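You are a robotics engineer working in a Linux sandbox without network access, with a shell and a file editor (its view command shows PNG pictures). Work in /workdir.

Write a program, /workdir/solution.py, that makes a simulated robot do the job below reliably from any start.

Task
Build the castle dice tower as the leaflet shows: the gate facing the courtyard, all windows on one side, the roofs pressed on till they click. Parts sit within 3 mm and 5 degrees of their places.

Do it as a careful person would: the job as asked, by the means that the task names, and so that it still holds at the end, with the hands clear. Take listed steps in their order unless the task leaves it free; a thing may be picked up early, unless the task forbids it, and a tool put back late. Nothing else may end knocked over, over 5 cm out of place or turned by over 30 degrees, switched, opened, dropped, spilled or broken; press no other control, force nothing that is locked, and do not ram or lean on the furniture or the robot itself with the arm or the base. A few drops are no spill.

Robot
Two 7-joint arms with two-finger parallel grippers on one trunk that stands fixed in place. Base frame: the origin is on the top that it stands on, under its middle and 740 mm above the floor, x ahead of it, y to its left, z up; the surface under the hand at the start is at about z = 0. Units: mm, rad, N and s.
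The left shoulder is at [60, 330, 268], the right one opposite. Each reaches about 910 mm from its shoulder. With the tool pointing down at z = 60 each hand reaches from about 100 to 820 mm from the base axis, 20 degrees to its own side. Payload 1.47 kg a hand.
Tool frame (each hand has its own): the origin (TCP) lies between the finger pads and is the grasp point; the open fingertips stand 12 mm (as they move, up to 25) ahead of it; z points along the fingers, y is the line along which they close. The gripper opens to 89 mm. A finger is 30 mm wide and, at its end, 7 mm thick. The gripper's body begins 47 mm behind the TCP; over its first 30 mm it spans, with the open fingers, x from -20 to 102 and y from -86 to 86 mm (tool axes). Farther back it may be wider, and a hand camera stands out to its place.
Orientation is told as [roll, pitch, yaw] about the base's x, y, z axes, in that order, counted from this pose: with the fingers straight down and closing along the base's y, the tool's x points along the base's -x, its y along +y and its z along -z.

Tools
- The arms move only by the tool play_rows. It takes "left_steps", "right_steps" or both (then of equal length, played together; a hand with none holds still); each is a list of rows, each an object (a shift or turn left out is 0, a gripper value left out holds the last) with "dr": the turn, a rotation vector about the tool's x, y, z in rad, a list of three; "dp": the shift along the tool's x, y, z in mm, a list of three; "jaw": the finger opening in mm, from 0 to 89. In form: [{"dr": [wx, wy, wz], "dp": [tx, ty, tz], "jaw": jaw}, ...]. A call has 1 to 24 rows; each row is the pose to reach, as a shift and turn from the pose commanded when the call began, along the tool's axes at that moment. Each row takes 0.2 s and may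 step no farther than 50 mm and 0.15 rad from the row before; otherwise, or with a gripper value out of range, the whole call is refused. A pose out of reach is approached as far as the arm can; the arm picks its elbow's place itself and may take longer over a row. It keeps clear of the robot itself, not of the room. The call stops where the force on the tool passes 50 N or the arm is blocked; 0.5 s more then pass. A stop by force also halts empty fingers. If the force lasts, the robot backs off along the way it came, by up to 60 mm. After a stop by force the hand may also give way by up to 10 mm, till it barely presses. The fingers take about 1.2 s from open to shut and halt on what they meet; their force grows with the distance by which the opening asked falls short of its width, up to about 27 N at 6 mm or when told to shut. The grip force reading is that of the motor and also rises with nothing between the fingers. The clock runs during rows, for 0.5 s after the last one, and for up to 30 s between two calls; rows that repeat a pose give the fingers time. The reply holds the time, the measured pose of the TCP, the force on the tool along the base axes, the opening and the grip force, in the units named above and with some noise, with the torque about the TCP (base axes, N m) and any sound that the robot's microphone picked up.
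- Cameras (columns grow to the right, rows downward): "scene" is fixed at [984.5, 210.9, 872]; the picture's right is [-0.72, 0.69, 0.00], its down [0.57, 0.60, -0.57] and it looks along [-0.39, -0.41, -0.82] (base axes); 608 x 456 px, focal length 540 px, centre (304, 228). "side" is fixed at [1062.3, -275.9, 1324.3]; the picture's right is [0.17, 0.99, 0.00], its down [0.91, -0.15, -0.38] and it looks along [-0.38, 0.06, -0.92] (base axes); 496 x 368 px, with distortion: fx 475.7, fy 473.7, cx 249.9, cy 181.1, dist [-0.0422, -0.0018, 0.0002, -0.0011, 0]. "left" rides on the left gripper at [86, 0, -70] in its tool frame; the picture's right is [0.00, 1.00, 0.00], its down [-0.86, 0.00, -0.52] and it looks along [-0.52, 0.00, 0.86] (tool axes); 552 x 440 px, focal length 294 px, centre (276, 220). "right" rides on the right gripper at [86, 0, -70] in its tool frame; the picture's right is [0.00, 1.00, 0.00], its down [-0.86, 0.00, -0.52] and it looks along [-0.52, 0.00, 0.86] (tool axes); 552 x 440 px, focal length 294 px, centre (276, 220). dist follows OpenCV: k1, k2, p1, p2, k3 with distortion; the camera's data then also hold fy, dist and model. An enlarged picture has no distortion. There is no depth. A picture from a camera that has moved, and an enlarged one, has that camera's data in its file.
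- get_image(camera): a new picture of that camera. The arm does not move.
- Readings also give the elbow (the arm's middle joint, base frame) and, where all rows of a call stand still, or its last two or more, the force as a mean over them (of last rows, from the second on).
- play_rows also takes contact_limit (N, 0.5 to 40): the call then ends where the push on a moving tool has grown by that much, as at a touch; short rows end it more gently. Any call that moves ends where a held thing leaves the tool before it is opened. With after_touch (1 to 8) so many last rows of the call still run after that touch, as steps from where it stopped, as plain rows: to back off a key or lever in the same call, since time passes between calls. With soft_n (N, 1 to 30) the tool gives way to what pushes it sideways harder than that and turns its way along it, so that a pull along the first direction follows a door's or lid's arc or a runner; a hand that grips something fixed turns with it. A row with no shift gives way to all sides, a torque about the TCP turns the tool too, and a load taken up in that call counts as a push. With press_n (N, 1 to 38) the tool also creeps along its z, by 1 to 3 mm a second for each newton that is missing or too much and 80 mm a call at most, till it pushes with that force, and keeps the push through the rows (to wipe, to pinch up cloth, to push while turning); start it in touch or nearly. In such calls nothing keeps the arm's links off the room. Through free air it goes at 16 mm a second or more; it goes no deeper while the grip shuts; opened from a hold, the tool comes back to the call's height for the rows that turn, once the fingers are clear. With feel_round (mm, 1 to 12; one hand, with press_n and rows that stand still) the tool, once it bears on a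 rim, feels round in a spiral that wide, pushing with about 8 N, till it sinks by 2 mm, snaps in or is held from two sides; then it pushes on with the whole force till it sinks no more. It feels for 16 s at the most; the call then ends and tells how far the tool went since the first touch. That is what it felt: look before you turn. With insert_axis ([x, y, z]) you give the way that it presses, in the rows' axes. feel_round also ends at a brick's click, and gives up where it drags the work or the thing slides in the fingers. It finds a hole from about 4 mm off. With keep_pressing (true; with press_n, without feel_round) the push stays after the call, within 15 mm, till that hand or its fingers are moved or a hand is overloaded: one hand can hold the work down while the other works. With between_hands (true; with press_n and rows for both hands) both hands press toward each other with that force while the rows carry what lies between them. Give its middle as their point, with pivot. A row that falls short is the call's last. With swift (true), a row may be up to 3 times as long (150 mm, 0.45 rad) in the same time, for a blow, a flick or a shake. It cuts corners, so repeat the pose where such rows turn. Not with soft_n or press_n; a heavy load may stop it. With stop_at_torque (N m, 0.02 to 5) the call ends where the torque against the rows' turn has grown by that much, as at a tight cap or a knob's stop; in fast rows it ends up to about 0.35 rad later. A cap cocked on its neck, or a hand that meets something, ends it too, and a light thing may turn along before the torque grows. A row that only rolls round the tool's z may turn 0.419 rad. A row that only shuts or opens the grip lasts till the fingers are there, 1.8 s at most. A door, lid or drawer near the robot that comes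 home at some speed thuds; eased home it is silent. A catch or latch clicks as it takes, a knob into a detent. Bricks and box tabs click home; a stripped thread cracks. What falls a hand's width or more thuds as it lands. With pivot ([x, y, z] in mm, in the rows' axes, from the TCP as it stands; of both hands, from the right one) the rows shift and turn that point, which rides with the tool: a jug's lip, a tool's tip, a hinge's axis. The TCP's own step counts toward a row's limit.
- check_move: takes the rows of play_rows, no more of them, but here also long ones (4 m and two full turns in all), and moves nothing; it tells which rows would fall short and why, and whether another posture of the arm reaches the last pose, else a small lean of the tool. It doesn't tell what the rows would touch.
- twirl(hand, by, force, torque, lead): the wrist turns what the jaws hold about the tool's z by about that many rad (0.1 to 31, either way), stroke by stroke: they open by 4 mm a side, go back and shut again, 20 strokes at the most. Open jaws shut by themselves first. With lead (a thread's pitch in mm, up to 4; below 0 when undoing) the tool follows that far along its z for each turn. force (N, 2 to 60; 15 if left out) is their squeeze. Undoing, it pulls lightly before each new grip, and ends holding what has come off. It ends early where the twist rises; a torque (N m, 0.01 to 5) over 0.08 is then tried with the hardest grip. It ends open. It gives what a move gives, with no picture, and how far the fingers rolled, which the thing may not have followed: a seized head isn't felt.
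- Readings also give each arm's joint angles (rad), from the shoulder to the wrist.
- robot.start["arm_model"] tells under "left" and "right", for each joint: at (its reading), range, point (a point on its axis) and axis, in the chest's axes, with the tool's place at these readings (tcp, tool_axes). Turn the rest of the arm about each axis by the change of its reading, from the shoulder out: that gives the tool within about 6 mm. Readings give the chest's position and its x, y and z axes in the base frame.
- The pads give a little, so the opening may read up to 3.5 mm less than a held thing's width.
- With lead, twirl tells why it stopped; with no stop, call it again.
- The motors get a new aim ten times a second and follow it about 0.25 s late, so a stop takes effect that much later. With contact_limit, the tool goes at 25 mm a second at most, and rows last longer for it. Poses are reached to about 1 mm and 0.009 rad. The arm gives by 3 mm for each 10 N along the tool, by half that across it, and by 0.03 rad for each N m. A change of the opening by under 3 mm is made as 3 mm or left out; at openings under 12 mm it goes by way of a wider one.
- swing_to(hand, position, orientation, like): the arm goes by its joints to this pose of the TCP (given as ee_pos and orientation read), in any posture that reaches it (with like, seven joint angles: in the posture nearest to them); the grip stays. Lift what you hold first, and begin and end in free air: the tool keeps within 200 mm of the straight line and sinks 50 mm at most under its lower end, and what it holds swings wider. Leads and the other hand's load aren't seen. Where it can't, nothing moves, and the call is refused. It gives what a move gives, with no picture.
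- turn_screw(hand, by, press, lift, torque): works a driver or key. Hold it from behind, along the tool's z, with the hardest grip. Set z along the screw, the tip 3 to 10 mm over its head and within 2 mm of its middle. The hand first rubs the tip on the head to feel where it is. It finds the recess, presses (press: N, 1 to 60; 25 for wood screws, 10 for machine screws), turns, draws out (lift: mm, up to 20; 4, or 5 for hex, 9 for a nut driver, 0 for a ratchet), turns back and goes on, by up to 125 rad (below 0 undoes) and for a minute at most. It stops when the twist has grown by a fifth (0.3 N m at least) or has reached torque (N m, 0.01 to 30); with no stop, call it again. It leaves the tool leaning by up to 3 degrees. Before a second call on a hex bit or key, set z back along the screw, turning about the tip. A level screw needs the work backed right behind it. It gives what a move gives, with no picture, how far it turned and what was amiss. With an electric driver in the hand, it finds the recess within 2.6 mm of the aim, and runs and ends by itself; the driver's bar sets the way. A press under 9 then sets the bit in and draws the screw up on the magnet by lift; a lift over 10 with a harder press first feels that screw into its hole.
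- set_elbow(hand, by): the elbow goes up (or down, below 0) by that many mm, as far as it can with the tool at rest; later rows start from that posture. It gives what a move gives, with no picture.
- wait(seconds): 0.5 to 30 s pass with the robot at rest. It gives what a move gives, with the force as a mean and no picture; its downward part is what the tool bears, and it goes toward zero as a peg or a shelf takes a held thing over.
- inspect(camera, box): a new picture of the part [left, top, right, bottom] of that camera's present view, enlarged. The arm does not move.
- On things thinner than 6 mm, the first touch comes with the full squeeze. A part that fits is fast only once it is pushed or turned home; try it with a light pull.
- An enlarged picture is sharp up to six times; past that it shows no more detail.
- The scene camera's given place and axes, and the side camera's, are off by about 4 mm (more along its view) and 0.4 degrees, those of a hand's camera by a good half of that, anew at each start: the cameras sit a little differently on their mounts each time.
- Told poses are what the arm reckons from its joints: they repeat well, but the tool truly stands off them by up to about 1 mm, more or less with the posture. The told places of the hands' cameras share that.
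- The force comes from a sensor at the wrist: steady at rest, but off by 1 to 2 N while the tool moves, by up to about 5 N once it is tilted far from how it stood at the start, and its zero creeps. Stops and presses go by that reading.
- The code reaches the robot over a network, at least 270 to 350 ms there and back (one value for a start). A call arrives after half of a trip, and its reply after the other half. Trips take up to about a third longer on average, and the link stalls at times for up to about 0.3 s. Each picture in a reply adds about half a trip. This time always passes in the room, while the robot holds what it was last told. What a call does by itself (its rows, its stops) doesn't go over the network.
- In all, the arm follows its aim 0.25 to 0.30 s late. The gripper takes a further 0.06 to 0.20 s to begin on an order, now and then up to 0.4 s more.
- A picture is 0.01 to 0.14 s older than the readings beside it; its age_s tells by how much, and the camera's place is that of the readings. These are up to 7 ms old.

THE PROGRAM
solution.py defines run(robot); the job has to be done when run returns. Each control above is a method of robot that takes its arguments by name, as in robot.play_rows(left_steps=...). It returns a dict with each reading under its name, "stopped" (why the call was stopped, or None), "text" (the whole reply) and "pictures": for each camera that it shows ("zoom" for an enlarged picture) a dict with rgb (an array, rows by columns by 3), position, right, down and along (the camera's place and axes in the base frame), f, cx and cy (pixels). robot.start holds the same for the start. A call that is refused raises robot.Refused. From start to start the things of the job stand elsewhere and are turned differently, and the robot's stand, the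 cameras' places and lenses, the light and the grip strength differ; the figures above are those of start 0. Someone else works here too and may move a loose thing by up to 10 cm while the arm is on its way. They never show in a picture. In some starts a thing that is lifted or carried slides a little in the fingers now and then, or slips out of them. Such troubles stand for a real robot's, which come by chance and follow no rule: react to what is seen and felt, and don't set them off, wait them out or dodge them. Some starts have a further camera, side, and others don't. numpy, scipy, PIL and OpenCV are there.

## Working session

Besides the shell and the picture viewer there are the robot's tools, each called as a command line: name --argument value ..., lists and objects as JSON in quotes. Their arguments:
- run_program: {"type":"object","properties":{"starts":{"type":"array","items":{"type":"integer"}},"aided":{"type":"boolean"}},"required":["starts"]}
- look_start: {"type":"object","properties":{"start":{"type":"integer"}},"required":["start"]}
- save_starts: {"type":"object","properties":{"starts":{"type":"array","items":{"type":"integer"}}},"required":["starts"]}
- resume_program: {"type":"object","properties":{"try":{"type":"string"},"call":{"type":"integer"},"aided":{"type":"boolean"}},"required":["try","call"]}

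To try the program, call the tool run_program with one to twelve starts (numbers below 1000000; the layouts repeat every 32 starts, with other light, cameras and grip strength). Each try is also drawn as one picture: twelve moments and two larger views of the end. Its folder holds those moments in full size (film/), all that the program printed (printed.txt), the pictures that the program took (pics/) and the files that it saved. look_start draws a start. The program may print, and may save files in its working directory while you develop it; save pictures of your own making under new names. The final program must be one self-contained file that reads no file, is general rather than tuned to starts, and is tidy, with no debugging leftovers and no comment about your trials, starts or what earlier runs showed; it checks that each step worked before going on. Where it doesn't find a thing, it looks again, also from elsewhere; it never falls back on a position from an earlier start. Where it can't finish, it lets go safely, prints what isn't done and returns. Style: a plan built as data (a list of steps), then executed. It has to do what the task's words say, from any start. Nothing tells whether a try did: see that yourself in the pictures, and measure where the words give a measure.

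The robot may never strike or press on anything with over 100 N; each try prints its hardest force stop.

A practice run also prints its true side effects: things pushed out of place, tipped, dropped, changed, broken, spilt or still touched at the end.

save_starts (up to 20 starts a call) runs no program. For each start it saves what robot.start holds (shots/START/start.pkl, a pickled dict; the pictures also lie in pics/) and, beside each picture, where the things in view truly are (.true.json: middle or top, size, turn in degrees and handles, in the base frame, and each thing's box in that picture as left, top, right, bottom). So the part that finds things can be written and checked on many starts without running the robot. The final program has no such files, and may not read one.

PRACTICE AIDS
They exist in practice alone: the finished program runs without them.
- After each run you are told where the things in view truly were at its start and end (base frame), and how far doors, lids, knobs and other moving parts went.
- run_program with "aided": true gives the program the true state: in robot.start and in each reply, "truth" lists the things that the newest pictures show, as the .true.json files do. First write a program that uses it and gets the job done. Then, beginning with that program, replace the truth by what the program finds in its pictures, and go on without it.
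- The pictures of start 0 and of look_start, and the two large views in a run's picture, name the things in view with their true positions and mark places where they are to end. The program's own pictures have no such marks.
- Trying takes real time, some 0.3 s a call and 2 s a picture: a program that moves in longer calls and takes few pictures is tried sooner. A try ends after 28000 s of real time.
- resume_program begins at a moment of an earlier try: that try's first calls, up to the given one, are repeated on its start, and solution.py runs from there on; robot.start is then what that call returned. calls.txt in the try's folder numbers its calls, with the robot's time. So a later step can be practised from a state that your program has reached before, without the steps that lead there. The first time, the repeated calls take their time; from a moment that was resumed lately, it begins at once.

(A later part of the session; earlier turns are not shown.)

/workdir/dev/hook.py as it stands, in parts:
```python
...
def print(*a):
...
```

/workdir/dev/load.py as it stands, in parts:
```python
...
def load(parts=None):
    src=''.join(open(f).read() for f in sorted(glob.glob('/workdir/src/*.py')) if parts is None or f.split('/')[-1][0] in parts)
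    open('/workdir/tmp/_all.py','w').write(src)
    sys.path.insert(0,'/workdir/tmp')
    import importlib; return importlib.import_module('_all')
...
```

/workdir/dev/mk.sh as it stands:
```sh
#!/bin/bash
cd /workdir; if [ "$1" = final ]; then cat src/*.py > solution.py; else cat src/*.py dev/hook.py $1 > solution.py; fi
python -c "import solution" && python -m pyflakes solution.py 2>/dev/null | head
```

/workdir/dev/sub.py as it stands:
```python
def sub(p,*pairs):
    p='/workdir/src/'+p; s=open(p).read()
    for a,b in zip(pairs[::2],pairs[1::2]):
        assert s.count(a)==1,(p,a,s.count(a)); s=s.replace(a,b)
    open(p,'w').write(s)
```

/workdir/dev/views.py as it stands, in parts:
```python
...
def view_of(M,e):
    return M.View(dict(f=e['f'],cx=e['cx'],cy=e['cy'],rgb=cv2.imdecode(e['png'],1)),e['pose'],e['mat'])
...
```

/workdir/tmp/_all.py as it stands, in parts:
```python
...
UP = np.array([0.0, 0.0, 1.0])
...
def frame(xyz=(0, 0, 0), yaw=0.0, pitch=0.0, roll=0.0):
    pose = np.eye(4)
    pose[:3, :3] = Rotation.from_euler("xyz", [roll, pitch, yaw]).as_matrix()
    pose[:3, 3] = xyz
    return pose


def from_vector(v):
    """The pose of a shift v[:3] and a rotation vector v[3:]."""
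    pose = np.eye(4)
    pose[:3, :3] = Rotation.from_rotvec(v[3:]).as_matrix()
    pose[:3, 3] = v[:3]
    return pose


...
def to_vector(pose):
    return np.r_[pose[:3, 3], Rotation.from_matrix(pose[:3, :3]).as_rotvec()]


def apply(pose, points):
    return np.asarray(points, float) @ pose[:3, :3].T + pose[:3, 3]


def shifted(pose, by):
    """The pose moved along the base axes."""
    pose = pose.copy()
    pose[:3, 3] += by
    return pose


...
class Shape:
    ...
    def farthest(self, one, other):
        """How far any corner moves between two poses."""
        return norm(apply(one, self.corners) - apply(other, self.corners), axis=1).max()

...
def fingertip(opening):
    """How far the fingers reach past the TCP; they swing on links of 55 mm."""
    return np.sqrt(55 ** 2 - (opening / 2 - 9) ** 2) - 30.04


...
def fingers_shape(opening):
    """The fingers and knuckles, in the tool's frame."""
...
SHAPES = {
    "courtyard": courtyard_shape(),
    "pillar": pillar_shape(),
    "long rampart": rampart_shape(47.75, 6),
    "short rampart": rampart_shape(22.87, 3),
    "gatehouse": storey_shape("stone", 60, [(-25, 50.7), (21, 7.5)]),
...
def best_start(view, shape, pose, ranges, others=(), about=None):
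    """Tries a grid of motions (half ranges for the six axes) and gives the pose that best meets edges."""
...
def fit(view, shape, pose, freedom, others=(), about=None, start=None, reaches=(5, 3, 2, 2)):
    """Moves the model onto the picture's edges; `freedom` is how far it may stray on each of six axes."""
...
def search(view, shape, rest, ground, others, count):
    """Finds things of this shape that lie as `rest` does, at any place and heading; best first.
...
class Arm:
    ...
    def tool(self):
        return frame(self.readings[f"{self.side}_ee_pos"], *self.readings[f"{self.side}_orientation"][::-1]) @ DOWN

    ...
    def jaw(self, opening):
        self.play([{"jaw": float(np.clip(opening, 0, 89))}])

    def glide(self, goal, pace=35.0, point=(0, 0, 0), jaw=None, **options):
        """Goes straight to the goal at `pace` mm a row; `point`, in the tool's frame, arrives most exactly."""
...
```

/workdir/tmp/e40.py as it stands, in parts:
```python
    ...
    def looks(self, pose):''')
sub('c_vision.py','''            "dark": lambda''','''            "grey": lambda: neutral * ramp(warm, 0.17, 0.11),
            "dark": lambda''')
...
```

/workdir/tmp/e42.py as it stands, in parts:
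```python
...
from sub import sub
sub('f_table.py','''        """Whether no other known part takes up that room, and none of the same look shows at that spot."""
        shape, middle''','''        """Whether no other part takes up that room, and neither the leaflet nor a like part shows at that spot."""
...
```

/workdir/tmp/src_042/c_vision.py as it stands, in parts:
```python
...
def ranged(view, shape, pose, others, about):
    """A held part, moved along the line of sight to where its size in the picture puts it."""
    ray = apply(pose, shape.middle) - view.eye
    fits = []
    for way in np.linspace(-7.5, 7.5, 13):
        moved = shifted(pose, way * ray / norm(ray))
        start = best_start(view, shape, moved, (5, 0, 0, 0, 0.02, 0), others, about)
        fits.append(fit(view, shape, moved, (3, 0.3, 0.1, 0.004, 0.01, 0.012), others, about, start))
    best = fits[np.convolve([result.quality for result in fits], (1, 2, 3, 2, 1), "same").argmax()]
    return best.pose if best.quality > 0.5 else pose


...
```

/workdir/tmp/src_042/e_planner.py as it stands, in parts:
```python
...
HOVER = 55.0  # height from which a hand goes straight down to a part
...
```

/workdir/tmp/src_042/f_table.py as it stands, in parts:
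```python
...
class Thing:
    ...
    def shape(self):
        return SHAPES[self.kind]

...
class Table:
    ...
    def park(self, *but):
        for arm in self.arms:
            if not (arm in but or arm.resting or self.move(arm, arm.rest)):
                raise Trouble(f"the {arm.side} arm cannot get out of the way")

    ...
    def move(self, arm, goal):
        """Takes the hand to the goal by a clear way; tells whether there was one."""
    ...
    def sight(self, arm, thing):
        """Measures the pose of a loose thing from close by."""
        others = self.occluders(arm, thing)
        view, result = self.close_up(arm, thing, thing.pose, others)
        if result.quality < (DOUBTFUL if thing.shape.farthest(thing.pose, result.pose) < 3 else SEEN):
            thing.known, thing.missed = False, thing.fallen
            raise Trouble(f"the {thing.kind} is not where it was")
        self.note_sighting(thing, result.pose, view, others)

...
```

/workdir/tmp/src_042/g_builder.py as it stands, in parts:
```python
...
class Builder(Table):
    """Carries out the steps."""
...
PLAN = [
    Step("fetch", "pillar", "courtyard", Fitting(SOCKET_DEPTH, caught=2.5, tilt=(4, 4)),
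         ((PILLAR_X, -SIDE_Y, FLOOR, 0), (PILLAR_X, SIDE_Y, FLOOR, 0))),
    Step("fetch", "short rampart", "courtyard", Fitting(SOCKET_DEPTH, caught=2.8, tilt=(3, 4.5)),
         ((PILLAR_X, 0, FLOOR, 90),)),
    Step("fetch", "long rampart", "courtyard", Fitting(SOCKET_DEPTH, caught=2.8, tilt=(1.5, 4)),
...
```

View /workdir/tmp/a.png

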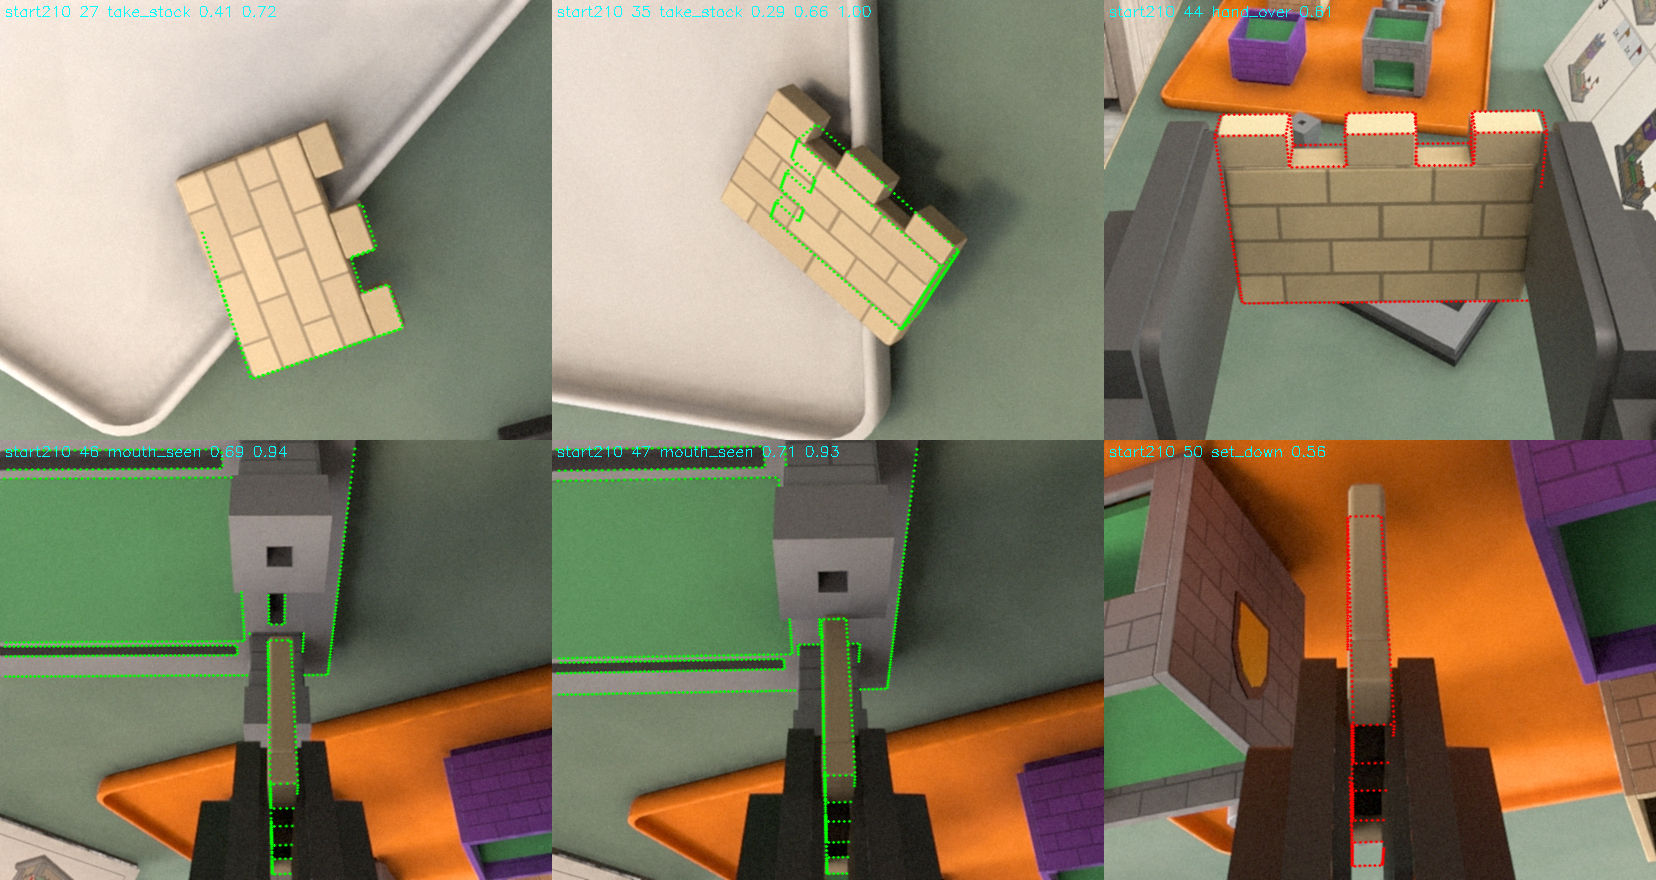

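```bash
cd /workdir && cat > tmp/p6.py <<'E'
import sys,glob,time,re; sys.path.insert(0,'/workdir/dev')
from load import *; from views import *
M=load('abc'); np.set_printoptions(precision=1,suppress=True,linewidth=200)
inv=np.linalg.inv
cases=[]
for run in sorted(glob.glob('/workdir/runs/03[4-9]_*'))+['/workdir/runs/042_start210']:
    lines=open(run+'/dev.txt').read().split('\n'); L=None
    for n,l in enumerate(lines):
        m=re.match(r'== (\w+ rampart) (HAND) \w+ .* w4.5 ',l)
        if not m: continue
        look=res=last=None; first=None
        for l2 in lines[n+1:n+150]:
            if l2.startswith('==') or 'slipped' in l2: break
            k=re.search(r'look (\d+) (mouth_seen|hand_over)',l2)
            if k and (k[2]=='mouth_seen' or ' r ' in prev or 'wait' in prev or (run.endswith('210') and k[1]=='45')):
                if k[2]=='mouth_seen': last=int(k[1])
                if look is None and (k[2]=='mouth_seen' or run.endswith('210')): look=int(k[1])
            k=re.search(r'attempt (\d) True d\[(.*?)\]',l2)
            if k: res=np.array(k[2].split(),float); break
            prev=l2
        if look is None: continue
        L=L or pickle.load(open(run+'/log.pkl','rb'))
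        e=L[look]; kind=m[1]; sh=M.SHAPES[kind]; v=view_of(M,e); pose=[p for k,p,_,l in e['things'] if l][0]; tool=e['tool']
        true=None
        if res is not None:
            el=L[last]; f=[f for f in el['fits'] if f[0]=='measure_load'][0]
            hold=inv(el['tool'])@f[3]
            court=[p for k,p,_,_ in el['things'] if k=='courtyard'][0]
            true=tool@hold@M.frame((-res[0],0,-(res[2]+6.3)))
        oth=[(M.SHAPES[kk],p) for kk,p,_,l in e['things'] if not l]+[(M.fingers_shape(round(e['opening'])),tool)]
        about=tool@M.frame((0,0,M.fingertip(4.5)-8))
        ray=M.apply(pose,sh.middle)-v.eye; ray/=np.linalg.norm(ray); fits=[]
        for d in np.linspace(-7.5,7.5,13):
            p=M.shifted(pose,ray*d); s=M.best_start(v,sh,p,(5,0,0,0,.02,0),oth,about)
            fits.append(M.fit(v,sh,p,(3,.3,.1,.004,.01,.012),oth,about,s))
        q=np.convolve([f.quality for f in fits],np.array((1,2,3,2,1))/9,'same'); rel=np.array([(inv(pose)@f.pose)[:3,3] for f in fits])
        outs=[rel[(q-w*rel[:,0]**2).argmax()][[0,2]] for w in (0,.004,.01,.03,1)]
        print(run[14:],kind[:4],'true',None if true is None else (inv(pose)@true)[[0,2],3],'| w0',*outs,'| old',rel[6][[0,2]])
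E
OMP_NUM_THREADS=1 python tmp/p6.py
```

```text
035_start150 long true [-0.8 -1.3] | w0 [-0.3 -0.9] [-0.3 -0.9] [-0.3 -0.9] [-0.3 -0.9] [-0.3 -0.9] | old [-1.4 -0.1]
039_start10 shor true [-1.5 -3.1] | w0 [ 0.2 -1.9] [ 0.2 -1.9] [ 0.2 -1.9] [ 0.2 -1.9] [ 0.2 -1.9] | old [ 2.6 -0. ]
039_start10 long true [ 1.6 -0.7] | w0 [ 1.6 -0.9] [ 1.6 -0.9] [ 0.3 -0. ] [ 0.3 -0. ] [ 0.3 -0. ] | old [ 0.3 -0. ]
039_start10 long true [ 1.2 -1.9] | w0 [ 1.1 -1.9] [-0.1 -0.9] [-0.1 -0.9] [-0.1 -0.9] [-0.1 -0.9] | old [-1.3 -0. ]
039_start150 shor true [-0.4 -2. ] | w0 [ 0.3 -1.8] [ 0.3 -1.8] [ 0.3 -1.8] [ 0.3 -1.8] [ 0.3 -1.8] | old [ 2.7 -0. ]
039_start150 long true [-0.9 -0.6] | w0 [-0.8 -0.9] [-0.8 -0.9] [-0.8 -0.9] [-0.8 -0.9] [ 0.4 -0.1] | old [ 0.4 -0.1]
039_start155 long true [1.3 0.5] | w0 [ 1.1 -0. ] [ 1.1 -0. ] [ 1.1 -0. ] [-0.1  0.9] [-0.1  0.9] | old [ 1.1 -0. ]
039_start161 shor true [ 1.4 -0.7] | w0 [-0.3 -1.8] [-0.3 -1.8] [-0.3 -1.8] [-0.3 -1.8] [-0.3 -1.8] | old [ 2.1 -0. ]
039_start174 long true [-0.1  0.2] | w0 [-1.5 -0.5] [-0.2  0. ] [-0.2  0. ] [-0.2  0. ] [-0.2  0. ] | old [-0.2  0. ]
039_start174 long true [-0.3 -1.5] | w0 [-0.9 -2. ] [-0.9 -2. ] [-0.9 -2. ] [-0.  -1.1] [-0.  -1.1] | old [1.2 0. ]
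039_start2 shor true [ 1.3 -0.9] | w0 [3.4 0. ] [ 1.8 -0.5] [ 0.4 -1.1] [ 0.4 -1.1] [ 0.4 -1.1] | old [ 1.8 -0.5]
039_start2 long true [-0.6  0.1] | w0 [2.6 0.8] [ 1.4 -0.1] [ 1.4 -0.1] [ 0.5 -0.8] [0.1 4.6] | old [ 1.4 -0.1]
039_start2 long true [1.2 0.3] | w0 [ 1.6 -0.9] [ 0.6 -0.1] [ 0.6 -0.1] [ 0.6 -0.1] [ 0.6 -0.1] | old [ 0.6 -0.1]
039_start8 shor true [ 3.  -2.6] | w0 [ 1.1 -1.9] [ 1.1 -1.9] [ 1.1 -1.9] [-0.1 -1. ] [-0.1 -1. ] | old [-1.4 -0. ]
042_start210 shor true None | w0 [ 4.7 -2.6] [ 3.3 -2.1] [ 2.  -1.6] [ 0.5 -1.1] [ 0.5 -1.1] | old [-0.9 -0.6]
```

```bash
cd /workdir && cat > tmp/e43.py <<'E'
import sys; sys.path.insert(0,'/workdir/dev')
from sub import sub
sub('c_vision.py','''    """A held part, moved along the line of sight to where its size in the picture puts it."""''',
'''    """A held part whose height in the fingers is in doubt, moved along the line of sight to where it fits best."""''',
'''    best = fits[np.convolve([result.quality for result in fits], (1, 2, 3, 2, 1), "same").argmax()]
''','''    merits = np.convolve([result.quality for result in fits], np.array([1, 2, 3, 2, 1]) / 9, "same")
    best = fits[np.argmax(merits - [0.012 * (inv(pose) @ result.pose)[0, 3] ** 2 for result in fits])]
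''')
sub('f_table.py','thing.shape.farthest(thing.pose, result.pose) < 3 else','thing.shape.farthest(thing.pose, result.pose) < 5 else')
E
python tmp/e43.py; for f in runs/0[2-4]*/dev.txt; do grep -B1 "slipped out" $f | grep -A1 "left the tool" | grep -v "^--" | paste - - | sed "s|^|${f:5:14} |" | sed 's/ F\[.*fetch: the//; s/ slipped.*//' | cut -c1-150; done | head -40
```

```text
023_start36/de     #137 t321 l play_ fetch<attempt n4  p[648.7  54.1 100.8] long rampart
024_start49/de     #187 t398 r play_ fetch<attempt n4  p[ 498.4 -436.5  122.5] gatehouse
024_start51/de     #120 t259 r play_ fetch<attempt n4  p[313.4 172.  101.9] long rampart
028_start36/de     #180 t412 l play_ _dropping<fetch n4  p[647.6  54.1  90.8] long rampart
033_start138/d     #56 t192 l play_ dip_in<build_in n9 {'contact_limit': 4.0} p[ 456.4 -176.7   86.7] pillar
033_start138/d     #183 t459 r play_ fetch<attempt n4  p[ 491.6 -459.9  122.4] gatehouse
034_start150/d     #115 t275 l play_ fetch<attempt n4  p[649.7  45.3 100.8] long rampart
039_start36/de     #70 t223 r swing move<travel n1  p[ 556.8 -284.5  117.5] pillar
040_start36/de     #70 t222 r swing move<travel n1  p[ 557.6 -285.   119.2] pillar
042_start210/d     #94 t247 r play_ fetch<attempt n4  p[462.9   8.6 101.6] short rampart
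042_start212/d     #76 t201 l play_ fetch<attempt n4  p[649.6 170.6 102.4] short rampart
```

```bash
cd /workdir && for f in runs/0[1-4]*/printed.txt; do d=$(dirname $f); n=$(grep -c "slipped out" $f); if [ $n -gt 0 ] && ! grep -q "_dropping" $d/solution.py; then echo "${d:5} $(grep 'slipped out' $f | sed 's/.*: the //; s/ slipped.*//' | tr '\n' ',') $(grep -h 'Not done\|is built' $f)"; fi; done; for f in runs/03[034]*/dev.txt runs/042*/dev.txt; do grep -B1 "slipped out" $f | grep -v "slipped out\|^--\|left the tool" | sed "s|^|${f:5:14} |"| cut -c1-170; done
```

```text
017_start36 short rampart, Not done: fetch short rampart, fetch long rampart, fetch gatehouse, fetch beige storey, fetch purple storey, fetch crown, fetch roof, press roof, fetch red pennant, fetch yellow pennant
017_start49 short rampart, Not done: fetch short rampart, fetch long rampart, fetch gatehouse, fetch beige storey, fetch purple storey, fetch crown, fetch roof, press roof, fetch red pennant, fetch yellow pennant
017_start57 short rampart, Not done: fetch short rampart, fetch long rampart, fetch gatehouse, fetch beige storey, fetch purple storey, fetch crown, fetch roof, press roof, fetch red pennant, fetch yellow pennant
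023_start36 long rampart, The castle is built.
023_start49 short rampart, 
024_start49 gatehouse, Not done: fetch red pennant, turn red pennant, fetch yellow pennant, turn yellow pennant
024_start51 long rampart, Not done: fetch red pennant, turn red pennant, fetch yellow pennant, turn yellow pennant, check castle
033_start138 pillar,gatehouse, The castle is built.
034_start150 long rampart, Not done: fetch long rampart, fetch gatehouse, fetch beige storey, fetch purple storey, fetch crown, fetch roof, press roof, fetch red pennant, turn red pennant, fetch yellow pennant, turn yellow pennant
040_start36 pillar, The castle is built.
042_start210 short rampart, The castle is built.
042_start212 short rampart, The castle is built.
```

```bash
cd /workdir && grep -h "peak" runs/039*/printed.txt; cat > tmp/xc.py <<'E'

# ---- practice: let parts fall at the lift or on the way, to exercise the recovery
_take, _build_in, _attempt = Builder.take, Builder.build_in, Builder.attempt
_rng = np.random.default_rng()
_DROPS = {k: _rng.choice(['lift', 'way', 'way']) for k in ['short rampart', 'long rampart', _rng.choice(['pillar', 'gatehouse'])]}


def _dropping(table, thing, way, **k):
    _take(table, thing, way, **k)
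    if _DROPS.get(thing.kind) == 'lift' and not any(a.load for a in table.arms if a is not way.arm):
        del _DROPS[thing.kind]
        way.arm.glide(shifted(way.arm.tool, np.r_[_rng.uniform(-2, 2, 2), _rng.uniform(15, 55)]))
        way.arm.jaw(way.arm.opening + 10)


def _dropping_later(table, arm, step, seat):
    if _DROPS.get(step.kind) == 'way':
        del _DROPS[step.kind]
        goal = shifted(table.courtyard.pose @ seat, HOVER * UP) @ arm.grip.hold
        share = _rng.uniform(0.15, 1)
        v = to_vector(inv(arm.tool) @ goal)
        print('   DROP at', share)
        table.park(arm)
        table.move(arm, shifted(arm.tool @ from_vector(share * v), 10 * UP))
        arm.jaw(arm.opening + 10)
    _build_in(table, arm, step, seat)


def _capped(table, action, *a):
    if _time.process_time() > 1000:
        PLAN[:] = []
        print('CPU CAP')
        raise SystemError
    return _attempt(table, action, *a)


_dropping_later.__name__ = 'build_in'
Builder.take, Builder.build_in, Builder.attempt = _dropping, _dropping_later, _capped
PLAN[:] = PLAN[:4] + PLAN[-1:]
E
dev/mk.sh tmp/xc.py
```

```text
peak MB 321 cpu 169
peak MB 337 cpu 142
peak MB 326 cpu 119
peak MB 296 cpu 118
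peak MB 378 cpu 151
peak MB 325 cpu 305
peak MB 908 cpu 5038
peak MB 486 cpu 2862
```

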